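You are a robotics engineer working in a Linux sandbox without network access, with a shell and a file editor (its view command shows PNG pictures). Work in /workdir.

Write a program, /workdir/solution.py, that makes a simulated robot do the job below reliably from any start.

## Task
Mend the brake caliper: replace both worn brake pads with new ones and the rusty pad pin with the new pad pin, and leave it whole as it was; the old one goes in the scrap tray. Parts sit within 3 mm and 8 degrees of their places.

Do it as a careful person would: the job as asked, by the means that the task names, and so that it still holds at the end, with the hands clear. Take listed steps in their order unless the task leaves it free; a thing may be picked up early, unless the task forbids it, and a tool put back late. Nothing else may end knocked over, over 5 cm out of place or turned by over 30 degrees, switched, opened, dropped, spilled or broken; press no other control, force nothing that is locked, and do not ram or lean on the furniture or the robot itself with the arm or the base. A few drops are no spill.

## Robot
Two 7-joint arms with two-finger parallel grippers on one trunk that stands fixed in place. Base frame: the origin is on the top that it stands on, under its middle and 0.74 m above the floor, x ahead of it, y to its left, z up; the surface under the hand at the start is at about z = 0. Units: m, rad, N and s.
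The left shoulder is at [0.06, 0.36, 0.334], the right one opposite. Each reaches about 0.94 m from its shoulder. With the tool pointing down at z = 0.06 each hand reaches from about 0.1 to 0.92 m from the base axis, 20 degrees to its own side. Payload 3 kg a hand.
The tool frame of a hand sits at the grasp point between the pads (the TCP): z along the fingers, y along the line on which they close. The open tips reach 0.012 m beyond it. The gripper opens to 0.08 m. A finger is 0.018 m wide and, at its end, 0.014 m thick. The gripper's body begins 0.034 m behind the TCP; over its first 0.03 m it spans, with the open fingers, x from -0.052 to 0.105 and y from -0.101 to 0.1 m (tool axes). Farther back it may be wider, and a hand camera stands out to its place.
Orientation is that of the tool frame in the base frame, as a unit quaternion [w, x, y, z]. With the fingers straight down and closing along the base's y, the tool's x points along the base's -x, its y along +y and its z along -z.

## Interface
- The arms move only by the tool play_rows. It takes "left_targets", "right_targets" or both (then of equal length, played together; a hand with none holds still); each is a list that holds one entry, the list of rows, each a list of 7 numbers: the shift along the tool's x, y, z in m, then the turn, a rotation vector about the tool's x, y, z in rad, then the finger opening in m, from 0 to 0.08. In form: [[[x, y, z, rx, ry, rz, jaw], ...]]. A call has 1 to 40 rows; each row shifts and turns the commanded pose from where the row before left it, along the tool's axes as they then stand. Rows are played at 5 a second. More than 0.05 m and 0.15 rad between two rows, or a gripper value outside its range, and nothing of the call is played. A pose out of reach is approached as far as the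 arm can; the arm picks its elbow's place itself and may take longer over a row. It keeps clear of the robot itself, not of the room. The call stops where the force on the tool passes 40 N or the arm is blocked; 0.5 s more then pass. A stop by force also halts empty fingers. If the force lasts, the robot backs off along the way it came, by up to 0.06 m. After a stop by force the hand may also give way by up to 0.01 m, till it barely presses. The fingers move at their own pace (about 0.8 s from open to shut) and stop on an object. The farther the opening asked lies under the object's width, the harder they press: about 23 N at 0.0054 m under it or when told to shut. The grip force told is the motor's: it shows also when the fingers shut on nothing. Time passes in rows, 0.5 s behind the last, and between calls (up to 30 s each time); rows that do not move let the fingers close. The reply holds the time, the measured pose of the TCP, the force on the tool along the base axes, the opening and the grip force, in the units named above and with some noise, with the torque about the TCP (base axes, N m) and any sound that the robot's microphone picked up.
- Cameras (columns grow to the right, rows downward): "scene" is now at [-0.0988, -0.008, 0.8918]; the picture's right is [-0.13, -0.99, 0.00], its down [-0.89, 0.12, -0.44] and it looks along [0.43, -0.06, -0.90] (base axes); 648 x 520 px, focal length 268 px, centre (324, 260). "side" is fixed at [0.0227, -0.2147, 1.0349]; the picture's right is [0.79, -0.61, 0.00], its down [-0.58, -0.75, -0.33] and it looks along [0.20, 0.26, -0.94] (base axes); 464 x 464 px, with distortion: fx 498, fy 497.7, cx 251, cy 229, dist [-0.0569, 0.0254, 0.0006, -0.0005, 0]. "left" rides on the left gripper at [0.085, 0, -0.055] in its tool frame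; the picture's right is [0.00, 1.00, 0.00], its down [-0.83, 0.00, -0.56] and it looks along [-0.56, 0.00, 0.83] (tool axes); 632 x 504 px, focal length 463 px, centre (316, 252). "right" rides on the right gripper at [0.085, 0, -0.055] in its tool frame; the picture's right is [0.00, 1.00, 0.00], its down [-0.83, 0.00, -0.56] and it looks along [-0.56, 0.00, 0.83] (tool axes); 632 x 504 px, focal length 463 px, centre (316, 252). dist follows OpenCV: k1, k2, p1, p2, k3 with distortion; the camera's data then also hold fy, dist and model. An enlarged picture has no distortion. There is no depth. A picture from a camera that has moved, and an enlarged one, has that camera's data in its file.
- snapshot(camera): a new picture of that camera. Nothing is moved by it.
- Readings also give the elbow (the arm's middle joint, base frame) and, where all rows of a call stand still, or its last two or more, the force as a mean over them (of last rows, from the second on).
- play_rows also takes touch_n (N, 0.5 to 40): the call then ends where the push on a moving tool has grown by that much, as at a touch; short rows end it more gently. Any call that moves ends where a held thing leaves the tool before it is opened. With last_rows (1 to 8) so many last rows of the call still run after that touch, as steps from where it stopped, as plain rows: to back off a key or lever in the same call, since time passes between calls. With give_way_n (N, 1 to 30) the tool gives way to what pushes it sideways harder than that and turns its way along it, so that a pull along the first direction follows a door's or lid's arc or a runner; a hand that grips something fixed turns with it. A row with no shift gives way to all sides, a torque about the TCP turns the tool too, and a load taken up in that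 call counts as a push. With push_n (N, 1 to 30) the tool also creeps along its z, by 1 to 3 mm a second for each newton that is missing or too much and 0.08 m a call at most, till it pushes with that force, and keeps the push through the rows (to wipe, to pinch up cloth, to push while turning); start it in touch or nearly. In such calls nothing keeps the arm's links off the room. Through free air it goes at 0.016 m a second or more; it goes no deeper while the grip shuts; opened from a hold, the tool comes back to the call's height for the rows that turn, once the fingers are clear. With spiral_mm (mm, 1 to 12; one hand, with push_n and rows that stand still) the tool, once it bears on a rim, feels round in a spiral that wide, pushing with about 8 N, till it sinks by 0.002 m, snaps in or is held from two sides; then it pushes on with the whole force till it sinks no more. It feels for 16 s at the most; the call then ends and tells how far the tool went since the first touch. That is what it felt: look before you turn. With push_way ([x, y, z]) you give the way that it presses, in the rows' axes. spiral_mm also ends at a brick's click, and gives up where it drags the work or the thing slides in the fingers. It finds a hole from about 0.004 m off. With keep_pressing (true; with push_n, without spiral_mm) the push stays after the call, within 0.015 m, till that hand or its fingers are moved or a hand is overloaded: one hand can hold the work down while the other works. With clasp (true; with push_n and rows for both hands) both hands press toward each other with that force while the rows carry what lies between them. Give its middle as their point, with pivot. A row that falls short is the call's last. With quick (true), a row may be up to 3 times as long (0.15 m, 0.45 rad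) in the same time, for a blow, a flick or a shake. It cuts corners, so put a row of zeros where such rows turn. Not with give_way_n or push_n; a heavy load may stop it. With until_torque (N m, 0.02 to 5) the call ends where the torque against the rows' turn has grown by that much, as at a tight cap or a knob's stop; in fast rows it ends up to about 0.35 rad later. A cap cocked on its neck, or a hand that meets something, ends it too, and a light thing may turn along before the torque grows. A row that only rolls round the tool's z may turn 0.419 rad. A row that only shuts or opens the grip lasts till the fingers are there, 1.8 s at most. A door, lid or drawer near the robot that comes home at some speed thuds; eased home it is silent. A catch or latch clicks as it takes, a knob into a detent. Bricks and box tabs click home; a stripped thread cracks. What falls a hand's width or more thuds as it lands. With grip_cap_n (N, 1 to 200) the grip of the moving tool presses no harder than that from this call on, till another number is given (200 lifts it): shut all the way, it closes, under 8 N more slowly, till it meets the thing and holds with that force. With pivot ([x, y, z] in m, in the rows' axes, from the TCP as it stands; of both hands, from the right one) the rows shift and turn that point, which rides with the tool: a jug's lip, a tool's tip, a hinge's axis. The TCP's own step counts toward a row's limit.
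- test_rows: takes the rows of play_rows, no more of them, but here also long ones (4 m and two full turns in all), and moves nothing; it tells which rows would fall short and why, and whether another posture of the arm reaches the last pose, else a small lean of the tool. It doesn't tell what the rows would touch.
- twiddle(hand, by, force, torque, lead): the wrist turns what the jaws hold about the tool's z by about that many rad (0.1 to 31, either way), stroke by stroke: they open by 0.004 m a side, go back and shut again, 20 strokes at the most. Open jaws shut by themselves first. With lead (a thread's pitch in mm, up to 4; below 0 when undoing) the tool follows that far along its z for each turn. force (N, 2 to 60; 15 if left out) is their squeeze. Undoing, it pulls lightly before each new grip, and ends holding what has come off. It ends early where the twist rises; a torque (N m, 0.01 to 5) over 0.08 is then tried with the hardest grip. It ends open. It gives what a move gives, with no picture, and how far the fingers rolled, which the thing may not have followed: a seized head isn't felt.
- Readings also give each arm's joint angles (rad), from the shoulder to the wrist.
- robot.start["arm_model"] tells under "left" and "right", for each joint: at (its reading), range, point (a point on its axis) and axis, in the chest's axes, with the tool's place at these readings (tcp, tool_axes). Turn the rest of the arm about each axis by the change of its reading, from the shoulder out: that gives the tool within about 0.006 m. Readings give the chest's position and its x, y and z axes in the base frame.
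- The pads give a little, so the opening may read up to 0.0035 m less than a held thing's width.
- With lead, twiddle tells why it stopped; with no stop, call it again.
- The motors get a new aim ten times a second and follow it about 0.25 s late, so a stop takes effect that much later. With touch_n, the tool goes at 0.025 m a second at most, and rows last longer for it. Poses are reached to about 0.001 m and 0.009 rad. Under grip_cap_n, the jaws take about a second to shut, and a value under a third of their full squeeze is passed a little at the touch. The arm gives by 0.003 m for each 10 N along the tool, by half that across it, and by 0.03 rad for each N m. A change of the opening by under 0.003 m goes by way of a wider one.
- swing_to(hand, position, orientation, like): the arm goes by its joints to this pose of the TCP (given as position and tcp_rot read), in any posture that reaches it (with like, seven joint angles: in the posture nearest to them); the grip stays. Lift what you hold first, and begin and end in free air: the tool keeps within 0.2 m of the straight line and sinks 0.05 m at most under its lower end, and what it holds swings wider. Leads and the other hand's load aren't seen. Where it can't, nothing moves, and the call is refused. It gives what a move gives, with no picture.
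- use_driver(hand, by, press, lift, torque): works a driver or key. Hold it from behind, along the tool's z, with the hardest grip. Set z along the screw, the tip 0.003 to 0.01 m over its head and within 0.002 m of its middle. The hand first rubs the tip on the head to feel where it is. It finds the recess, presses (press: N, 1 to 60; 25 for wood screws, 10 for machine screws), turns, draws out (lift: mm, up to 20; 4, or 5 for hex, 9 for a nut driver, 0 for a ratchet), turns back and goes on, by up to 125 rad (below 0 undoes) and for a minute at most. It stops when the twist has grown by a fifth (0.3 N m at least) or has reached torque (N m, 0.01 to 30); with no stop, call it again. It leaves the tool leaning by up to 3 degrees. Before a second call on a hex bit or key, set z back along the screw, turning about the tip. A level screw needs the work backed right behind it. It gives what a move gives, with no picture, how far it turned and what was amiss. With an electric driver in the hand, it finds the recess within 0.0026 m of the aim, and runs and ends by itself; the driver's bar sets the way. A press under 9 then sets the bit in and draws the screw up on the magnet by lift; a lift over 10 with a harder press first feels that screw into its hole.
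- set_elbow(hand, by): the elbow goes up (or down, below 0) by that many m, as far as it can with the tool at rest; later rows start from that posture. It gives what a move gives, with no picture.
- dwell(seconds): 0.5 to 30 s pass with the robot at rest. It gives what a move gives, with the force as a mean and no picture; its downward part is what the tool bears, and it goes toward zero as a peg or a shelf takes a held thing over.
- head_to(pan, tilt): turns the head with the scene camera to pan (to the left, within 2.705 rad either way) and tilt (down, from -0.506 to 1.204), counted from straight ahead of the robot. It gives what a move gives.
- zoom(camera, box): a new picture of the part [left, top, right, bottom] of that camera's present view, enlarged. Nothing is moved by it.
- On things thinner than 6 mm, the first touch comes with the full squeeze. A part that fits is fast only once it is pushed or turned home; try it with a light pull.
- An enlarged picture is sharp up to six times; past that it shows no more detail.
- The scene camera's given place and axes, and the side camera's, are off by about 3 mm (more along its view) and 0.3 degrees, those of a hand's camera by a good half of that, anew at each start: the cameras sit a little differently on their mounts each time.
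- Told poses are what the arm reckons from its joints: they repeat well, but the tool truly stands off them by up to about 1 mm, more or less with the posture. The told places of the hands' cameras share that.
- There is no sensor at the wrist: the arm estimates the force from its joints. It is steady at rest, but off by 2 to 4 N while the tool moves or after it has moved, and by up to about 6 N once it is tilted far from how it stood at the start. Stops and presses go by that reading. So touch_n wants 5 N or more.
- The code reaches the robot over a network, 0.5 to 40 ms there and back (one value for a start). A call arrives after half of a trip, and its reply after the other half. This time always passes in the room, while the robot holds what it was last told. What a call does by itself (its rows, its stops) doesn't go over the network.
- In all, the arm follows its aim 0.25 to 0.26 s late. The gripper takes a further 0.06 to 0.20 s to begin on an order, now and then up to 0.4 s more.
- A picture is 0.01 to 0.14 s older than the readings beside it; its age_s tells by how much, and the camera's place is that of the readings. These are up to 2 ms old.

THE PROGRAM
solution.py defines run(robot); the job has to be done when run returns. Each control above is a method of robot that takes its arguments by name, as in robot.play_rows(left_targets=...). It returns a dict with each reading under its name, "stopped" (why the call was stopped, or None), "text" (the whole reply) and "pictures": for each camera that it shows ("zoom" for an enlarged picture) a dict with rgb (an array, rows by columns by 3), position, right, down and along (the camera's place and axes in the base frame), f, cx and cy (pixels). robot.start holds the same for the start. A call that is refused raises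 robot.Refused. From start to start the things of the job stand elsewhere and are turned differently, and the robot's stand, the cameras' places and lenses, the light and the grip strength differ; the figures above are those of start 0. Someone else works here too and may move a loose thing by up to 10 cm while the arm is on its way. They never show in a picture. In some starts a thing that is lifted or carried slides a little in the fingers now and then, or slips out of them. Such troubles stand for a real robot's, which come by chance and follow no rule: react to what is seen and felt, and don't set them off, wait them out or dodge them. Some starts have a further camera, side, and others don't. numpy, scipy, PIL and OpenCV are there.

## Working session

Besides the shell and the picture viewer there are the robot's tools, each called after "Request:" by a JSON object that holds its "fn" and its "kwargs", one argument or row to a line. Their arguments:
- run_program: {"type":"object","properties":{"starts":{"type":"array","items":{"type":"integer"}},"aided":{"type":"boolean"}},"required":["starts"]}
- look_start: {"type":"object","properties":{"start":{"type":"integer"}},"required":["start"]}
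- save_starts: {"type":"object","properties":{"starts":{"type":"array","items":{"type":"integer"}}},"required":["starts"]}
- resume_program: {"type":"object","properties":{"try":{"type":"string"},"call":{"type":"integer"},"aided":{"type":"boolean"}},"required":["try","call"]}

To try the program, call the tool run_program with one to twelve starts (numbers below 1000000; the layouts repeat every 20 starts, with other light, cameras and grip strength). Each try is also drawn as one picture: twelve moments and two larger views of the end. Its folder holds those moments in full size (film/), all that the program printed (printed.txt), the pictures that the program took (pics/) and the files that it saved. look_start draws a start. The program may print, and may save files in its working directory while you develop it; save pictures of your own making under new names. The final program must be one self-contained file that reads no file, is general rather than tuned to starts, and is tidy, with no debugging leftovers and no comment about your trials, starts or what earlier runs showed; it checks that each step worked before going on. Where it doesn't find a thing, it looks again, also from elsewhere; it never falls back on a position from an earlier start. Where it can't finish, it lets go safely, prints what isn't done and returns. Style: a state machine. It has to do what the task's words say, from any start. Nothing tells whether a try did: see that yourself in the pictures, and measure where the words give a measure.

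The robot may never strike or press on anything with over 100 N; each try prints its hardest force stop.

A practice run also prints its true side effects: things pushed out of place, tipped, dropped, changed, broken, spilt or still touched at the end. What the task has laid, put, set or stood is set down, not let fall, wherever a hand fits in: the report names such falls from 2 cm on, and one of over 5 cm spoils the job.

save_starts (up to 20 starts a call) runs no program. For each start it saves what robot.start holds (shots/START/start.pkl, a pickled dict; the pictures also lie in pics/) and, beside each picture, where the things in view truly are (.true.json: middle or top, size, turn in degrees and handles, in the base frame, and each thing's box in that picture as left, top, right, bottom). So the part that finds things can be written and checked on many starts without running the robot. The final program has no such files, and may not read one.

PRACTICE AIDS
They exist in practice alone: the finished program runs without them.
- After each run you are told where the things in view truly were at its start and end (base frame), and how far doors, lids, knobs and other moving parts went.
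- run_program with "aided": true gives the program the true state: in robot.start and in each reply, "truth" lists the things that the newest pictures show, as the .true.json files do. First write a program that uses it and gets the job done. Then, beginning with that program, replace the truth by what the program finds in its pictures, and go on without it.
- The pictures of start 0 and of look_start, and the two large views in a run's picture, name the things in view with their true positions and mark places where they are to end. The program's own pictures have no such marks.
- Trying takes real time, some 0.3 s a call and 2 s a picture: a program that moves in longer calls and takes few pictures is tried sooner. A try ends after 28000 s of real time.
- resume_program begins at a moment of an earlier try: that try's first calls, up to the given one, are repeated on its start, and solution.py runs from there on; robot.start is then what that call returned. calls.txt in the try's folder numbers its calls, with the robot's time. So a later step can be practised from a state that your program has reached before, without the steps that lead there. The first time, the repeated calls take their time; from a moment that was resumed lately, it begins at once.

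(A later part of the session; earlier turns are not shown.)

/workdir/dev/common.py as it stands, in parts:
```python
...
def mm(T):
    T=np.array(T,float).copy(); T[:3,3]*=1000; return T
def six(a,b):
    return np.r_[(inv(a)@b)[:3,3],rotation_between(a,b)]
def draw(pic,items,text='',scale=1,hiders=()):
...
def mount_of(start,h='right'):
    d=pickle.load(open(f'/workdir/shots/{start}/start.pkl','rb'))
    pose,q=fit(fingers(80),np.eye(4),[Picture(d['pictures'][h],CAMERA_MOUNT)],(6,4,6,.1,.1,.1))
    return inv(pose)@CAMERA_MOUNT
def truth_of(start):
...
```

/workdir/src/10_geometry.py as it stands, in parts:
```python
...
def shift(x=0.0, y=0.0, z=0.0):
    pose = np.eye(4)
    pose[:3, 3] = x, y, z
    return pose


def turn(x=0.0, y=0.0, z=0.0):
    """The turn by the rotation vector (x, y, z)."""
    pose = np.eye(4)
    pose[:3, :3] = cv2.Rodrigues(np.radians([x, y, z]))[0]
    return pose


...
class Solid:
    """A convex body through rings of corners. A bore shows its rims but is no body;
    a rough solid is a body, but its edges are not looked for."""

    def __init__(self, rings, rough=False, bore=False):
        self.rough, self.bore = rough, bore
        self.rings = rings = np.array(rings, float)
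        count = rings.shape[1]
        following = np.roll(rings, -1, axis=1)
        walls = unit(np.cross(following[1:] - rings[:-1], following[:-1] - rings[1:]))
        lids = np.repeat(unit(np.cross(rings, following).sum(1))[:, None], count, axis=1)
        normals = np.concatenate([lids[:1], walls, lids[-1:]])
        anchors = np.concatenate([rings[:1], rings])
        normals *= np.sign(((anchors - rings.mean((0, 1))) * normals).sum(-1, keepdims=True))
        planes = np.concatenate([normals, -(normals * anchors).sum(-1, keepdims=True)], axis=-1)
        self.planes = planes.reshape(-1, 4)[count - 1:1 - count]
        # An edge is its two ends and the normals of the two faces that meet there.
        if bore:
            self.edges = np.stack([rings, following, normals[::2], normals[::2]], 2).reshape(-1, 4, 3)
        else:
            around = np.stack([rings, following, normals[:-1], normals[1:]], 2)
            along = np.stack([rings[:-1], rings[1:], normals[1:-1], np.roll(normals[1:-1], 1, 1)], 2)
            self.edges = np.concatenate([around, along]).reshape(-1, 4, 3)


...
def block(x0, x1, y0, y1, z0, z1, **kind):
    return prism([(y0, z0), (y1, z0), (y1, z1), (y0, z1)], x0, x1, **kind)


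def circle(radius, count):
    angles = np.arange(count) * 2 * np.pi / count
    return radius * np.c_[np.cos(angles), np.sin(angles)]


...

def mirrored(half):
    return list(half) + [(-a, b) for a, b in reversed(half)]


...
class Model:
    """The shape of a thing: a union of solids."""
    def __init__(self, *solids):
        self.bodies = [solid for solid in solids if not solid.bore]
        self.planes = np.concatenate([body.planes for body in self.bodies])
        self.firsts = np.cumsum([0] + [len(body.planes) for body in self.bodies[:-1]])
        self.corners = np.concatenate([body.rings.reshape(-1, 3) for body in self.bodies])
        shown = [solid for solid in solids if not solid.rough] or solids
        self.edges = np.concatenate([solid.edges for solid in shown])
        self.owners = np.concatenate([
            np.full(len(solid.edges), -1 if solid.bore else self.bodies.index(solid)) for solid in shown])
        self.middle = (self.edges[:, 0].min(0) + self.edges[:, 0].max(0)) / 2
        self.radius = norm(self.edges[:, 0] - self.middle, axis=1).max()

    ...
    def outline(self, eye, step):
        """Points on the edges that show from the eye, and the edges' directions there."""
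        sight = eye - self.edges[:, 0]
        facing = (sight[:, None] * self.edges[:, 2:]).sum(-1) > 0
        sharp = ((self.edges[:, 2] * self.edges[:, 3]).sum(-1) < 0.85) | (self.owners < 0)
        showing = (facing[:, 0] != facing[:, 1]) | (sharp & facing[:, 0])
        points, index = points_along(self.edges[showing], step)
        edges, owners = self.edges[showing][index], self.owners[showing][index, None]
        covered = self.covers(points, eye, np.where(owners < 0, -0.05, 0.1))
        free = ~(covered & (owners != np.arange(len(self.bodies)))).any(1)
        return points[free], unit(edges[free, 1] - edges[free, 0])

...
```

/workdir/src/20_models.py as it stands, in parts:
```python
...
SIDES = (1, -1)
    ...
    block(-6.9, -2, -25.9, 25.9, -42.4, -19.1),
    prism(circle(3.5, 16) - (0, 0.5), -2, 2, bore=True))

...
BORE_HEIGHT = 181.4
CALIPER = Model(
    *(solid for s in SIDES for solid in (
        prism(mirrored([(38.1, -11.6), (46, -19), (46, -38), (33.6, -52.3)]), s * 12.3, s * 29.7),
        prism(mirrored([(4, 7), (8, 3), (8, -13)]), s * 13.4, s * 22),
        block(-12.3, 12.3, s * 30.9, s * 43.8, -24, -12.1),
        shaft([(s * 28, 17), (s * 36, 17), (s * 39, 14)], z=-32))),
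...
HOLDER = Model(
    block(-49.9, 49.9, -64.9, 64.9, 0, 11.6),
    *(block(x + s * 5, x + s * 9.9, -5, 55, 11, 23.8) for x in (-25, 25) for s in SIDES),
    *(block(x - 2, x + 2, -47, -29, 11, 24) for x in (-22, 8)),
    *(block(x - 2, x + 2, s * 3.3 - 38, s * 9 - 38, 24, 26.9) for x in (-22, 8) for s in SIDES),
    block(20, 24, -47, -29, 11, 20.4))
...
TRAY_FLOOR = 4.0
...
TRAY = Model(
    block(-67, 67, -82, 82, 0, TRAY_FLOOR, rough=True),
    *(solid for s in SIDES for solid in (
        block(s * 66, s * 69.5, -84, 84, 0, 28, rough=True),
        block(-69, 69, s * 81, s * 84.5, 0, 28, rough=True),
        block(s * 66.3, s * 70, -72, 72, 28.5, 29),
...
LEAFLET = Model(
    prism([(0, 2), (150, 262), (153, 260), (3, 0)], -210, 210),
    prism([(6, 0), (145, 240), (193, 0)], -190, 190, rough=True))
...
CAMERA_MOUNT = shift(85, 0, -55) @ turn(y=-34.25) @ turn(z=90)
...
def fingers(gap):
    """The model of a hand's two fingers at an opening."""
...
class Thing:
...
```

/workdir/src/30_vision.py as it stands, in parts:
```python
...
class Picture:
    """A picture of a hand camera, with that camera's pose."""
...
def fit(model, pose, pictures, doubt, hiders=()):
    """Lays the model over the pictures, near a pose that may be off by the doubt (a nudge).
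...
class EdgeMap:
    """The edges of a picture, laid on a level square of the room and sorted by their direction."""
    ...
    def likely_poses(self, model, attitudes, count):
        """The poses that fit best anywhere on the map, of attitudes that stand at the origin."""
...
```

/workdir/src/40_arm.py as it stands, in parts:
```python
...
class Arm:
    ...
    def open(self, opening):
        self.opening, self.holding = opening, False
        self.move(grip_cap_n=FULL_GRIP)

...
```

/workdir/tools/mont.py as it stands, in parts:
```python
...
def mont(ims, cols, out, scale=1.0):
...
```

View /workdir/tmp/a.png

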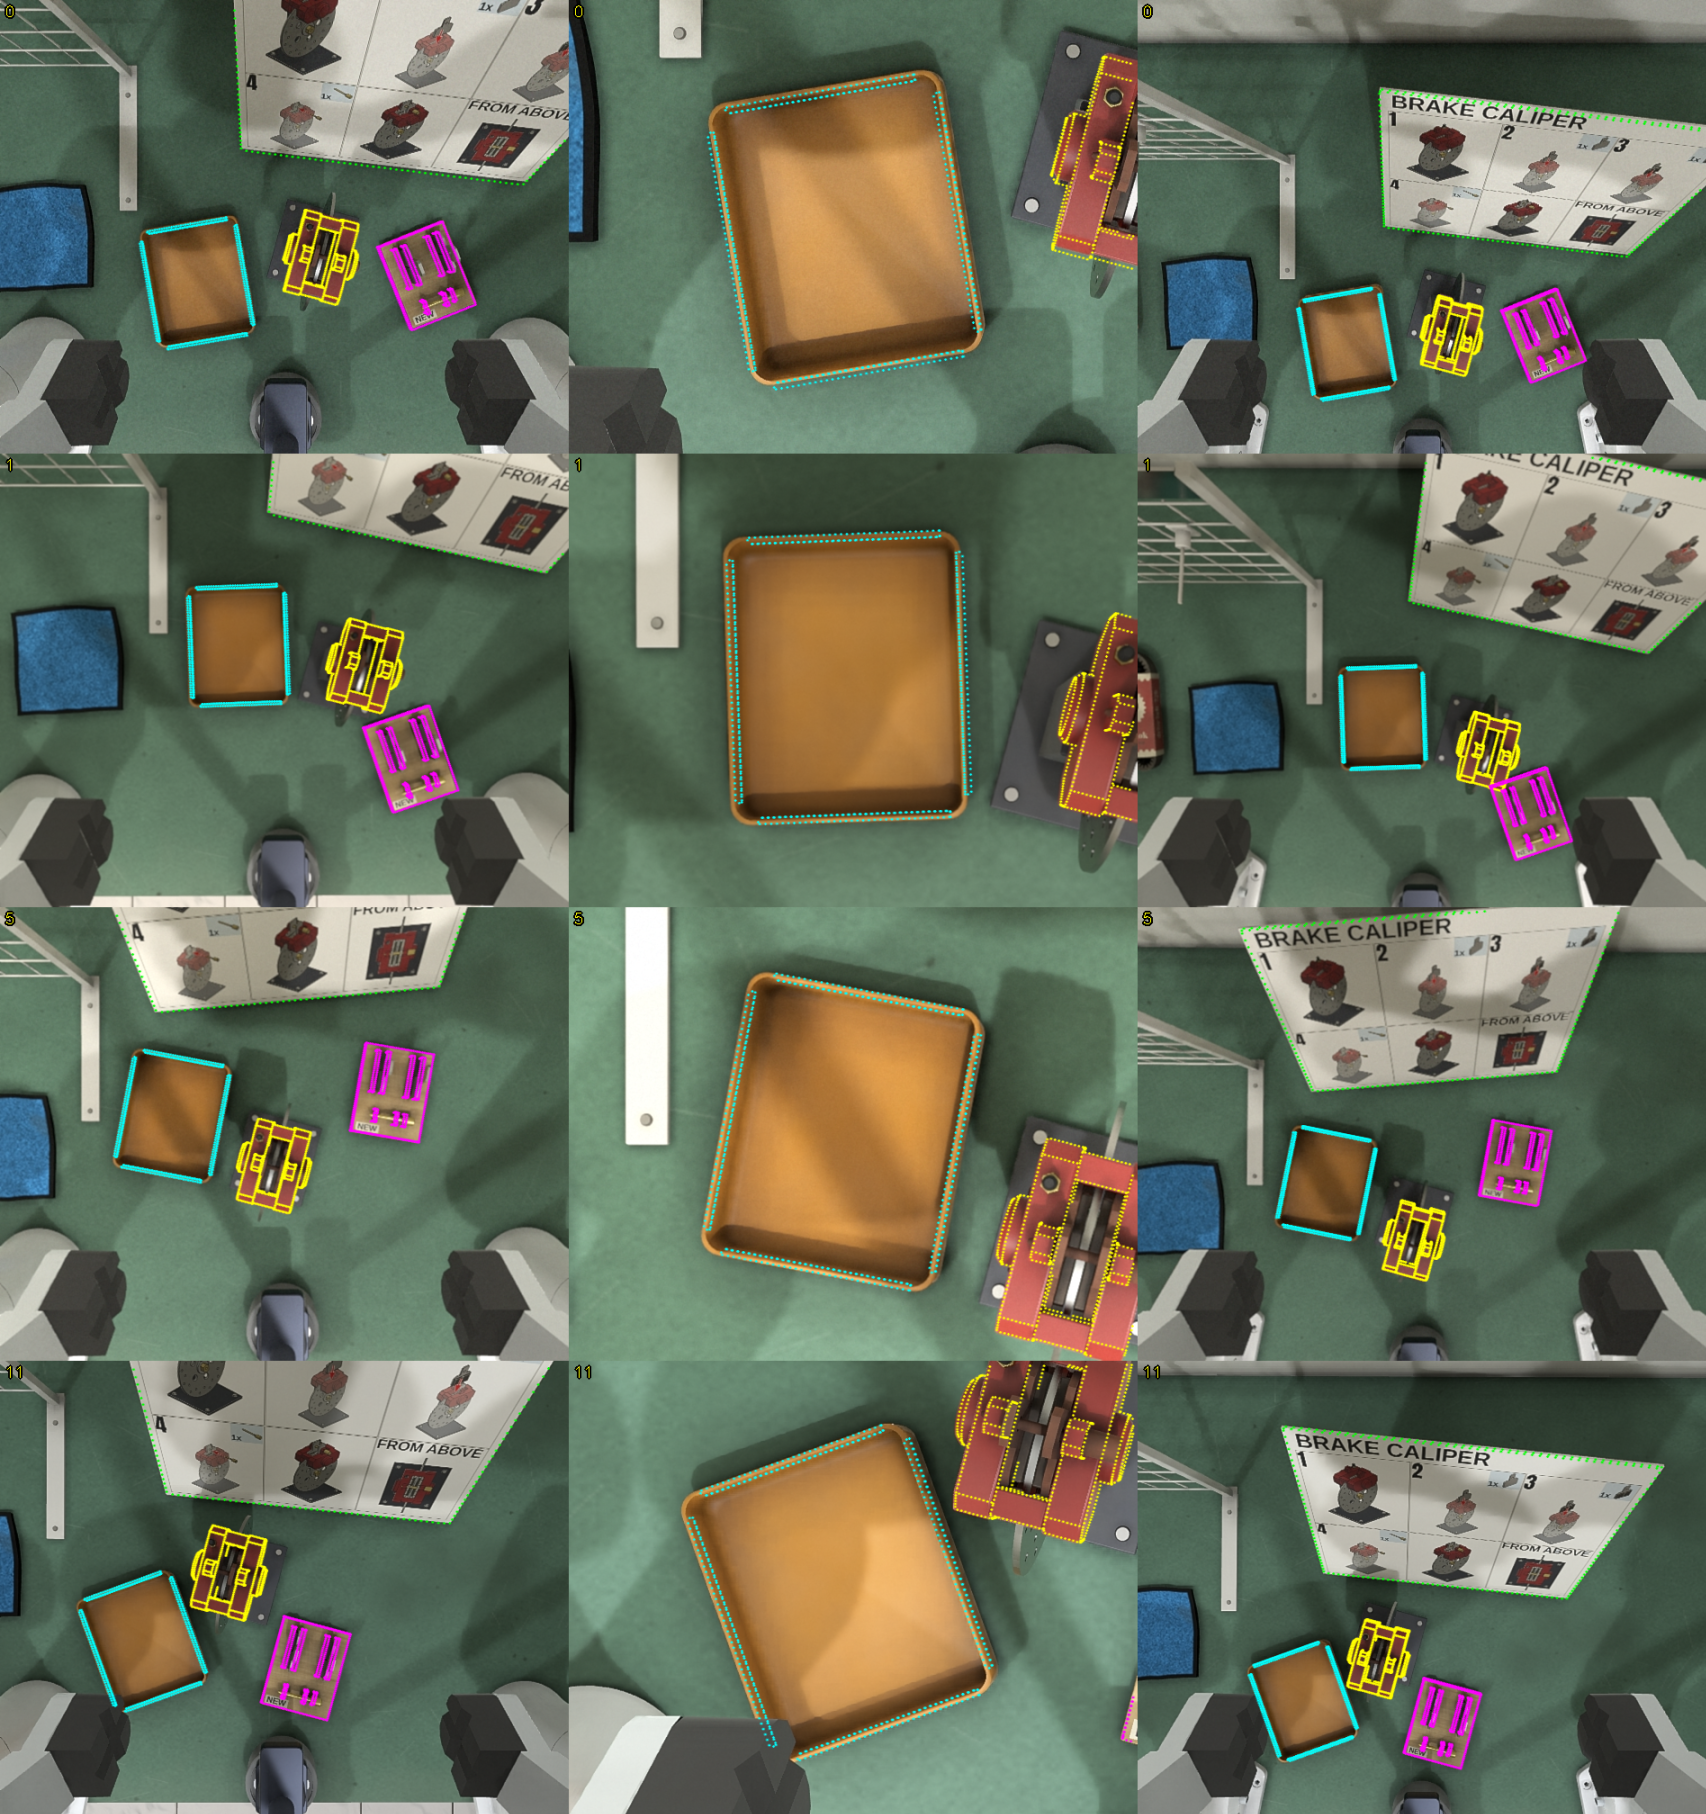

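```bash
cd /workdir && cat > dev/t3.py <<'E'
exec(open('/workdir/dev/common.py').read())
for name,model,z,sym,cell,zi in (('caliper',CALIPER,BORE_HEIGHT,360,1.5,1),('holder',HOLDER,0,360,2,2),('tray',TRAY,0,180,2.5,3),('leaflet',LEAFLET,0,360,5,0)):
    print(name)
    for s in range(20):
        L=pickle.load(open(glob.glob(f'runs/00[89]_start{s}/log.pkl')[0],'rb')); T=truth_of(s)[name]
        p=Picture(L[4],L[4]['pose']); pz=Picture(L[zi],L[zi]['pose']) if zi else p
        t=time.time()
        em=EdgeMap(p,(330,0,z+model.middle[2]),300+model.radius,cell)
        c=em.likely_poses(model,[shift(z=z)@turn(z=a) for a in range(0,sym,5)],6)
        t1=time.time()-t
        f=[fit(model,x,[pz],(3*cell,3*cell,1,.3,.3,4),[Thing('f',fingers(80),L[zi or 4]['tool'])])+(k,) for k,x in enumerate(c)]
        f.sort(key=lambda e:-e[1]); e=six(T,f[0][0])
        print(f' {s} rank {f[0][2]} q {f[0][1]:.2f} {f[1][1]:.2f} {f[2][1]:.2f} err {norm(e[:3]):.1f} {(e[5]+sym/2)%sym-sym/2:.1f} t {t1:.1f}',end=' |' if s%3<2 else '\n')
    print()
E
python3 dev/t3.py
```

```text
caliper
 0 rank 1 q 0.48 0.46 0.12 err 2.0 -179.9 t 1.5 | 1 rank 1 q 0.42 0.41 0.10 err 1.0 -179.9 t 1.3 | 2 rank 1 q 0.44 0.43 0.16 err 0.8 0.0 t 1.2
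 3 rank 1 q 0.45 0.44 0.13 err 1.1 0.1 t 1.3 | 4 rank 0 q 0.45 0.44 0.17 err 0.9 -179.8 t 1.4 | 5 rank 1 q 0.44 0.44 0.22 err 0.9 -0.1 t 1.3
 6 rank 1 q 0.41 0.40 0.13 err 1.6 -179.8 t 1.3 | 7 rank 1 q 0.47 0.47 0.12 err 0.6 179.8 t 1.4 | 8 rank 0 q 0.51 0.50 0.16 err 0.7 -180.0 t 1.2
 9 rank 0 q 0.45 0.45 0.17 err 1.0 179.9 t 1.3 | 10 rank 0 q 0.39 0.39 0.19 err 1.0 -180.0 t 1.3 | 11 rank 0 q 0.49 0.48 0.13 err 1.2 179.9 t 1.2
 12 rank 0 q 0.49 0.48 0.28 err 1.2 -179.8 t 1.3 | 13 rank 0 q 0.40 0.40 0.14 err 0.9 -179.9 t 1.3 | 14 rank 1 q 0.53 0.52 0.20 err 0.9 -0.2 t 1.3
 15 rank 0 q 0.45 0.45 0.12 err 2.4 0.1 t 1.3 | 16 rank 1 q 0.43 0.43 0.23 err 0.7 -179.9 t 1.3 | 17 rank 1 q 0.52 0.52 0.12 err 1.6 -0.0 t 1.2
 18 rank 0 q 0.49 0.49 0.20 err 0.7 -179.9 t 1.2 | 19 rank 1 q 0.44 0.43 0.27 err 1.0 0.0 t 1.3 |
holder
 0 rank 0 q 0.58 0.42 0.29 err 3.0 -0.0 t 0.6 | 1 rank 0 q 0.51 0.25 0.25 err 1.9 -0.4 t 0.6 | 2 rank 0 q 0.52 0.34 0.32 err 0.8 -0.1 t 0.6
 3 rank 0 q 0.53 0.41 0.37 err 2.0 -0.1 t 0.6 | 4 rank 0 q 0.53 0.36 0.35 err 0.8 0.0 t 0.6 | 5 rank 0 q 0.55 0.47 0.39 err 1.0 0.2 t 0.6
 6 rank 0 q 0.51 0.47 0.27 err 2.1 0.3 t 0.6 | 7 rank 0 q 0.55 0.34 0.31 err 1.7 -0.1 t 0.6 | 8 rank 0 q 0.56 0.32 0.31 err 1.0 0.1 t 0.6
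 9 rank 0 q 0.50 0.36 0.33 err 1.0 -0.1 t 0.6 | 10 rank 0 q 0.53 0.38 0.31 err 1.9 0.3 t 0.6 | 11 rank 0 q 0.55 0.42 0.33 err 1.4 -0.0 t 0.6
 12 rank 0 q 0.51 0.35 0.28 err 2.2 -0.1 t 0.6 | 13 rank 0 q 0.52 0.35 0.30 err 1.1 -0.4 t 0.6 | 14 rank 0 q 0.57 0.40 0.34 err 0.8 -0.0 t 0.6
 15 rank 0 q 0.54 0.35 0.31 err 3.0 -0.0 t 0.5 | 16 rank 0 q 0.54 0.40 0.29 err 1.1 -0.1 t 0.6 | 17 rank 0 q 0.60 0.39 0.35 err 2.4 0.0 t 0.6
 18 rank 0 q 0.56 0.41 0.32 err 0.5 -0.3 t 0.6 | 19 rank 0 q 0.53 0.42 0.38 err 1.3 -0.0 t 0.5 |
tray
 0 rank 0 q 0.51 0.41 0.33 err 3.6 -0.5 t 0.2 | 1 rank 0 q 0.42 0.34 0.25 err 6.1 -0.4 t 0.2 | 2 rank 0 q 0.54 0.41 0.26 err 4.9 -0.0 t 0.2
 3 rank 1 q 0.56 0.38 0.29 err 4.9 0.0 t 0.2 | 4 rank 0 q 0.53 0.24 0.00 err 7.2 -0.1 t 0.2 | 5 rank 0 q 0.60 0.37 0.23 err 6.5 0.3 t 0.2
 6 rank 0 q 0.51 0.40 0.38 err 7.3 0.6 t 0.2 | 7 rank 1 q 0.53 0.46 0.42 err 7.0 -0.4 t 0.2 | 8 rank 0 q 0.54 0.26 0.24 err 5.0 0.3 t 0.2
 9 rank 0 q 0.52 0.41 0.07 err 5.7 0.2 t 0.2 | 10 rank 1 q 0.58 0.49 0.00 err 5.4 -0.1 t 0.2 | 11 rank 0 q 0.49 0.42 0.32 err 6.0 -0.2 t 0.2
 12 rank 0 q 0.48 0.22 0.00 err 3.1 0.6 t 0.2 | 13 rank 0 q 0.52 0.40 0.34 err 7.8 0.1 t 0.2 | 14 rank 4 q 0.69 0.54 0.42 err 277.1 -79.0 t 0.2
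 15 rank 0 q 0.46 0.25 0.25 err 5.9 -0.4 t 0.2 | 16 rank 0 q 0.53 0.40 0.00 err 5.0 -0.5 t 0.2 | 17 rank 0 q 0.49 0.33 0.28 err 6.0 -0.5 t 0.2
 18 rank 1 q 0.58 0.38 0.31 err 3.0 0.5 t 0.2 | 19 rank 0 q 0.55 0.25 0.21 err 4.7 0.1 t 0.2 |
leaflet
 0 rank 2 q 0.64 0.59 0.38 err 5.8 0.2 t 0.1 | 1 rank 3 q 0.84 0.40 0.25 err 5.5 -0.6 t 0.1 | 2 rank 0 q 0.70 0.50 0.36 err 6.0 0.4 t 0.1
 3 rank 0 q 0.70 0.34 0.31 err 5.4 0.4 t 0.1 | 4 rank 5 q 0.75 0.75 0.66 err 415.8 -177.9 t 0.1 | 5 rank 0 q 0.77 0.56 0.35 err 6.0 0.0 t 0.1
 6 rank 0 q 0.71 0.43 0.43 err 6.6 -0.4 t 0.1 | 7 rank 1 q 0.51 0.45 0.34 err 329.7 179.6 t 0.1 | 8 rank 0 q 0.92 0.36 0.20 err 4.7 -0.4 t 0.1
 9 rank 1 q 0.72 0.48 0.40 err 5.7 -0.6 t 0.1 | 10 rank 2 q 0.94 0.34 0.33 err 4.6 0.1 t 0.1 | 11 rank 0 q 0.71 0.36 0.29 err 5.2 0.3 t 0.1
 12 rank 0 q 0.66 0.60 0.59 err 6.2 0.1 t 0.1 | 13 rank 0 q 0.73 0.45 0.41 err 6.5 -0.2 t 0.1 | 14 rank 0 q 0.72 0.46 0.43 err 4.6 0.1 t 0.1
 15 rank 0 q 0.69 0.39 0.38 err 6.9 0.1 t 0.1 | 16 rank 5 q 0.86 0.35 0.34 err 6.0 0.0 t 0.1 | 17 rank 0 q 0.73 0.45 0.45 err 4.5 0.2 t 0.1
 18 rank 0 q 0.69 0.34 0.32 err 5.0 0.5 t 0.1 | 19 rank 3 q 0.94 0.39 0.30 err 5.0 0.1 t 0.1 |
```

```bash
cd /workdir && cat > dev/t4.py <<'E'
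exec(open('/workdir/dev/common.py').read())
def tray(a,w,h):
    return Model(block(-67, 67, -82, 82, 0, TRAY_FLOOR, rough=True),
    *(solid for s in SIDES for solid in (
        block(s * (a-w), s * a, -72, 72, h-.2, h),
        block(-57, 57, s * (a+15-w), s * (a+15), h-.2, h))))
D=[]
for s in range(0,20,2):
    L=pickle.load(open(glob.glob(f'runs/00[89]_start{s}/log.pkl')[0],'rb')); D.append((truth_of(s)['tray'],[Picture(L[3],L[3]['pose'])]))
L=pickle.load(open('runs/004_start12/log.pkl','rb')); M=mount_of(12)
P=[Picture(L[i],mm(L[i]['right_pose'])@M) for i in (12,13)]
D+=[(truth_of(12)['tray'],P)]*5
res=[]
for a in (68.5,69,69.5,70):
  for w in (2,3,4):
    for h in (28,29,30):
        m=tray(a,w,h); f=[fit(m,T,p,(3,3,.01,.01,.01,1)) for T,p in D]
        res.append((np.mean([q for _,q in f]),a,w,h))
res.sort(reverse=True); print(np.array(res[:8]))
m=tray(*res[0][1:]); T,q=fit(m,D[-1][0],P,(3,3,.01,.01,.01,1))
mont([draw(p,[(m,T)]) for p in P],2,'tmp/a.png',1.3)
E
python3 dev/t4.py
```

```text
[[ 0.6  69.5   2.   30.  ]
 [ 0.59 69.5   2.   29.  ]
 [ 0.56 68.5   2.   29.  ]
 [ 0.55 68.5   2.   30.  ]
 [ 0.55 69.    3.   29.  ]
 [ 0.53 70.    3.   30.  ]
 [ 0.53 70.    2.   28.  ]
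 [ 0.51 68.5   2.   28.  ]]
```

View /workdir/tmp/a.png

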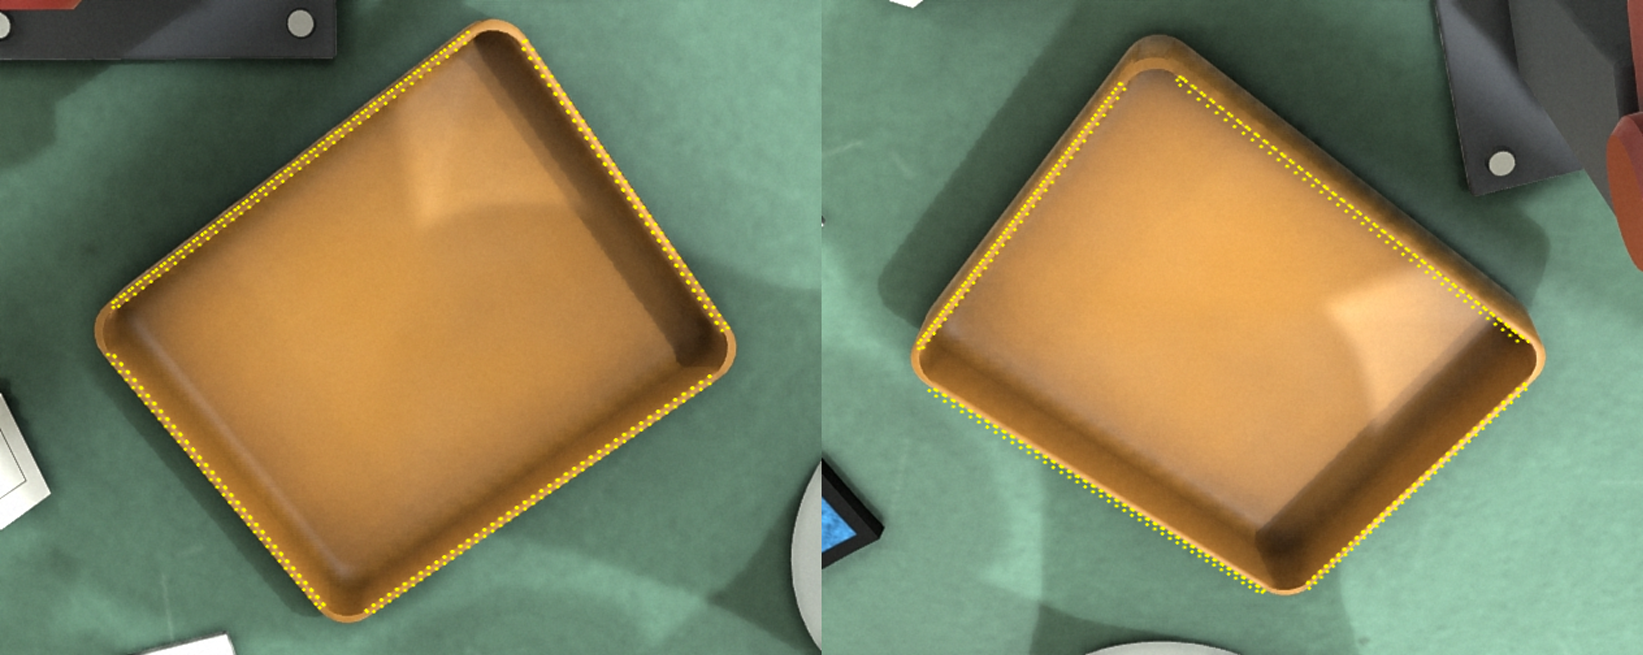

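```bash
cd /workdir && python3 - <<'E'
s=open('src/10_geometry.py').read()
s=s.replace('''    """A convex body through rings of corners. A bore shows its rims but is no body;
    a rough solid is a body, but its edges are not looked for."""

    def __init__(self, rings, rough=False, bore=False):
        self.rough, self.bore = rough, bore
''','''    """A convex body through rings of corners. A hollow solid shows its edges but is no body;
    a rough one is a body, but its edges are not looked for."""

    def __init__(self, rings, rough=False, hollow=False):
        self.rough, self.hollow = rough, hollow
''')
s=s.replace('''        if bore:
            self.edges = np.stack([rings, following, normals[::2], normals[::2]], 2).reshape(-1, 4, 3)
        else:
            around = np.stack([rings, following, normals[:-1], normals[1:]], 2)
            along = np.stack([rings[:-1], rings[1:], normals[1:-1], np.roll(normals[1:-1], 1, 1)], 2)
            self.edges = np.concatenate([around, along]).reshape(-1, 4, 3)
''','''        around = np.stack([rings, following, normals[:-1], normals[1:]], 2)
        along = np.stack([rings[:-1], rings[1:], normals[1:-1], np.roll(normals[1:-1], 1, 1)], 2)
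        self.edges = np.concatenate([around, along]).reshape(-1, 4, 3)
''')
s=s.replace("if not solid.bore]","if not solid.hollow]").replace("-1 if solid.bore else","-1 if solid.hollow else")
s=s.replace("sharp = ((self.edges[:, 2] * self.edges[:, 3]).sum(-1) < 0.85) | (self.owners < 0)","sharp = (self.edges[:, 2] * self.edges[:, 3]).sum(-1) < 0.85")
s=s.replace('''def mirrored(half):''','''def shell(half_x, half_y, radius, z0, z1):
    """A hollow box with round upright edges."""
    arcs = circle(radius, 32)[1::2]
    outline = arcs + np.sign(arcs) * ((half_x, half_y) - arcs.max(0))
    return Solid([[(x, y, z) for x, y in outline] for z in (z0, z1)], hollow=True)


def mirrored(half):''')
open('src/10_geometry.py','w').write(s)
s=open('src/20_models.py').read()
s=s.replace("bore=True","hollow=True")
open('src/20_models.py','w').write(s)
s=open('dev/t4.py').read()
a=s.index('    return Model'); b=s.index('D=[]')
s=s[:a]+'''    return Model(block(-63, 63, -78, 78, 0, TRAY_FLOOR, rough=True),shell(a,a+15,11,1.5,h),shell(a-w,a+15-w,11-w,h-.1,h))
'''+s[b:]
s=s.replace("(28,29,30)","(24,25,26,27,28,29)").replace("(68.5,69,69.5,70)","(69,69.5,70,70.5)").replace("(2,3,4)","(2,2.5,3,4)")
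open('dev/t4.py','w').write(s)
E
python3 dev/t4.py
```

```text
[[ 0.62 70.    2.5  29.  ]
 [ 0.59 70.    2.5  28.  ]
 [ 0.55 70.5   2.5  25.  ]
 [ 0.54 70.5   2.5  26.  ]
 [ 0.54 70.    2.5  27.  ]
 [ 0.54 69.5   2.   29.  ]
 [ 0.54 70.5   2.5  24.  ]
 [ 0.54 70.5   3.   26.  ]]
```

View /workdir/tmp/a.png

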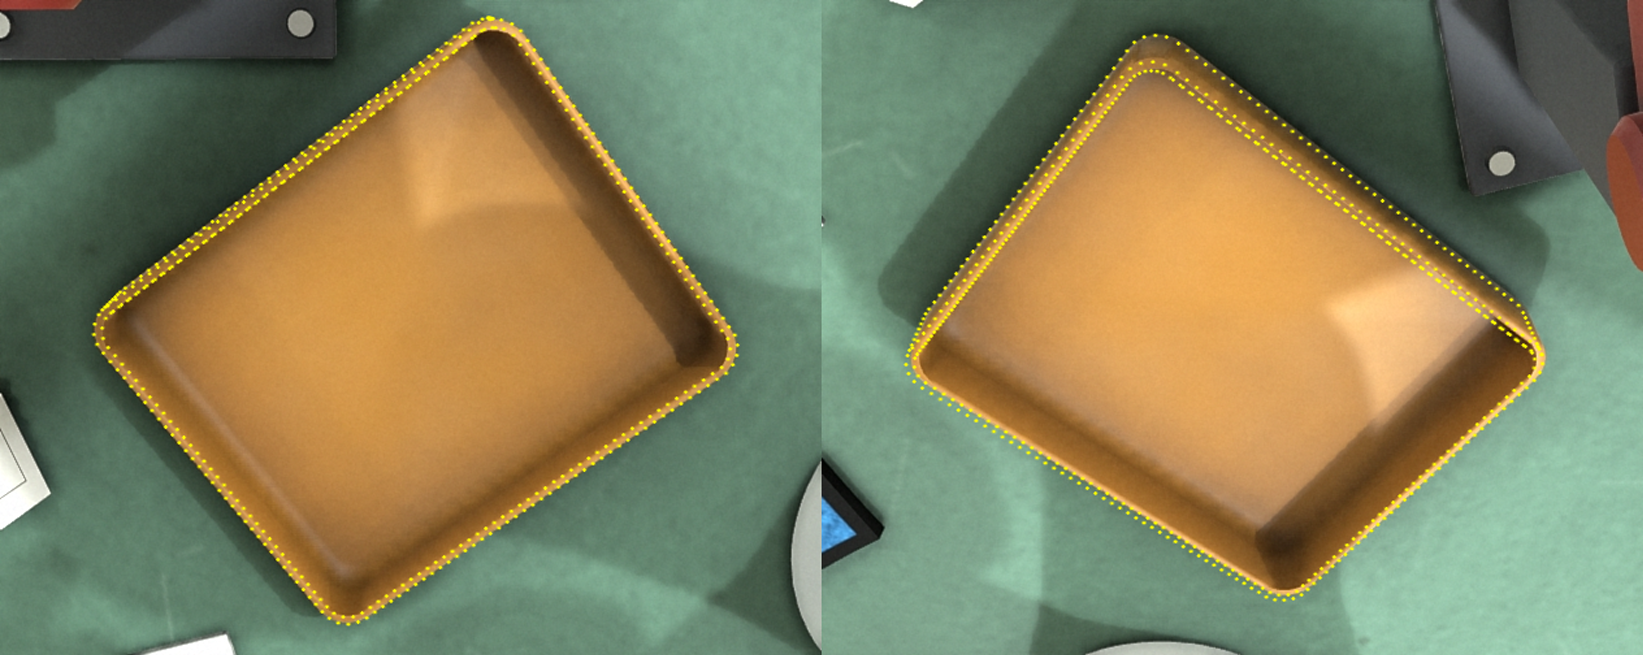

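```bash
cd /workdir && cat > dev/t4.py <<'E'
exec(open('/workdir/dev/common.py').read())
def tray(a,w,h):
    return Model(block(-63, 63, -78, 78, 0, TRAY_FLOOR, rough=True),shell(a,a+15,11,1.5,h),shell(a-w,a+15-w,11-w,h-.1,h))
L=pickle.load(open('runs/004_start12/log.pkl','rb')); M=mount_of(12)
P=[Picture(L[i],mm(L[i]['right_pose'])@M) for i in (12,13)]
T=truth_of(12)['tray']
for k in (0,1):
  res=[]
  for a in (69,70):
   for w in (2,2.5,3,4):
    for h in (24,26,28,30):
        m=tray(a,w,h); p,q=fit(m,T,[P[k]],(4,4,4,.3,.3,1))
        res.append((q,a,w,h,*six(T,p)))
  res.sort(reverse=True); print(np.array(res[:5]))
m=tray(*res[0][1:4])
mont([draw(p,[(m,fit(m,T,[p],(4,4,4,.3,.3,1))[0])]) for p in P],2,'tmp/a.png',1.3)
for i in (12,13): print(L[i]['position']*1000,(mm(L[i]['right_pose'])@CAMERA_MOUNT)[:3,3],L[i]['along']*100,(mm(L[i]['right_pose'])@CAMERA_MOUNT)[:3,2]*100)
E
python3 dev/t4.py
```

```text
[[ 0.71 70.    2.5  30.   -0.22 -0.24 -0.5   0.03 -0.25  0.52]
 [ 0.71 69.    2.5  30.    0.89 -1.06  4.49 -0.09 -0.11  0.54]
 [ 0.69 69.    2.5  28.    0.89 -1.06  6.49 -0.09 -0.1   0.54]
 [ 0.69 70.    2.5  28.   -0.2  -0.25  1.55  0.02 -0.28  0.52]
 [ 0.68 69.    2.5  26.    0.88 -1.05  8.46 -0.09 -0.08  0.54]]
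[[ 0.65 69.    2.   28.    2.83  0.77  3.83  0.08 -0.22  0.67]
 [ 0.64 69.    2.   30.    2.56  0.63  1.47 -0.02 -0.16  0.72]
 [ 0.64 69.    2.5  28.    3.18  1.24  4.69 -0.12 -0.11  0.71]
 [ 0.62 70.    2.   30.    2.29 -0.34 -1.03  0.41  0.49  0.54]
 [ 0.62 70.    2.5  28.    1.17 -0.39  0.38 -0.14 -0.28  0.72]]
[213.  117.6 407.8] [212.96 118.14 408.57] [  6.8   24.57 -96.7 ] [  6.9   24.74 -96.64]
[423.  116.4 367.6] [422.46 116.72 368.43] [-43.47  24.29 -86.72] [-43.3   24.39 -86.78]
```

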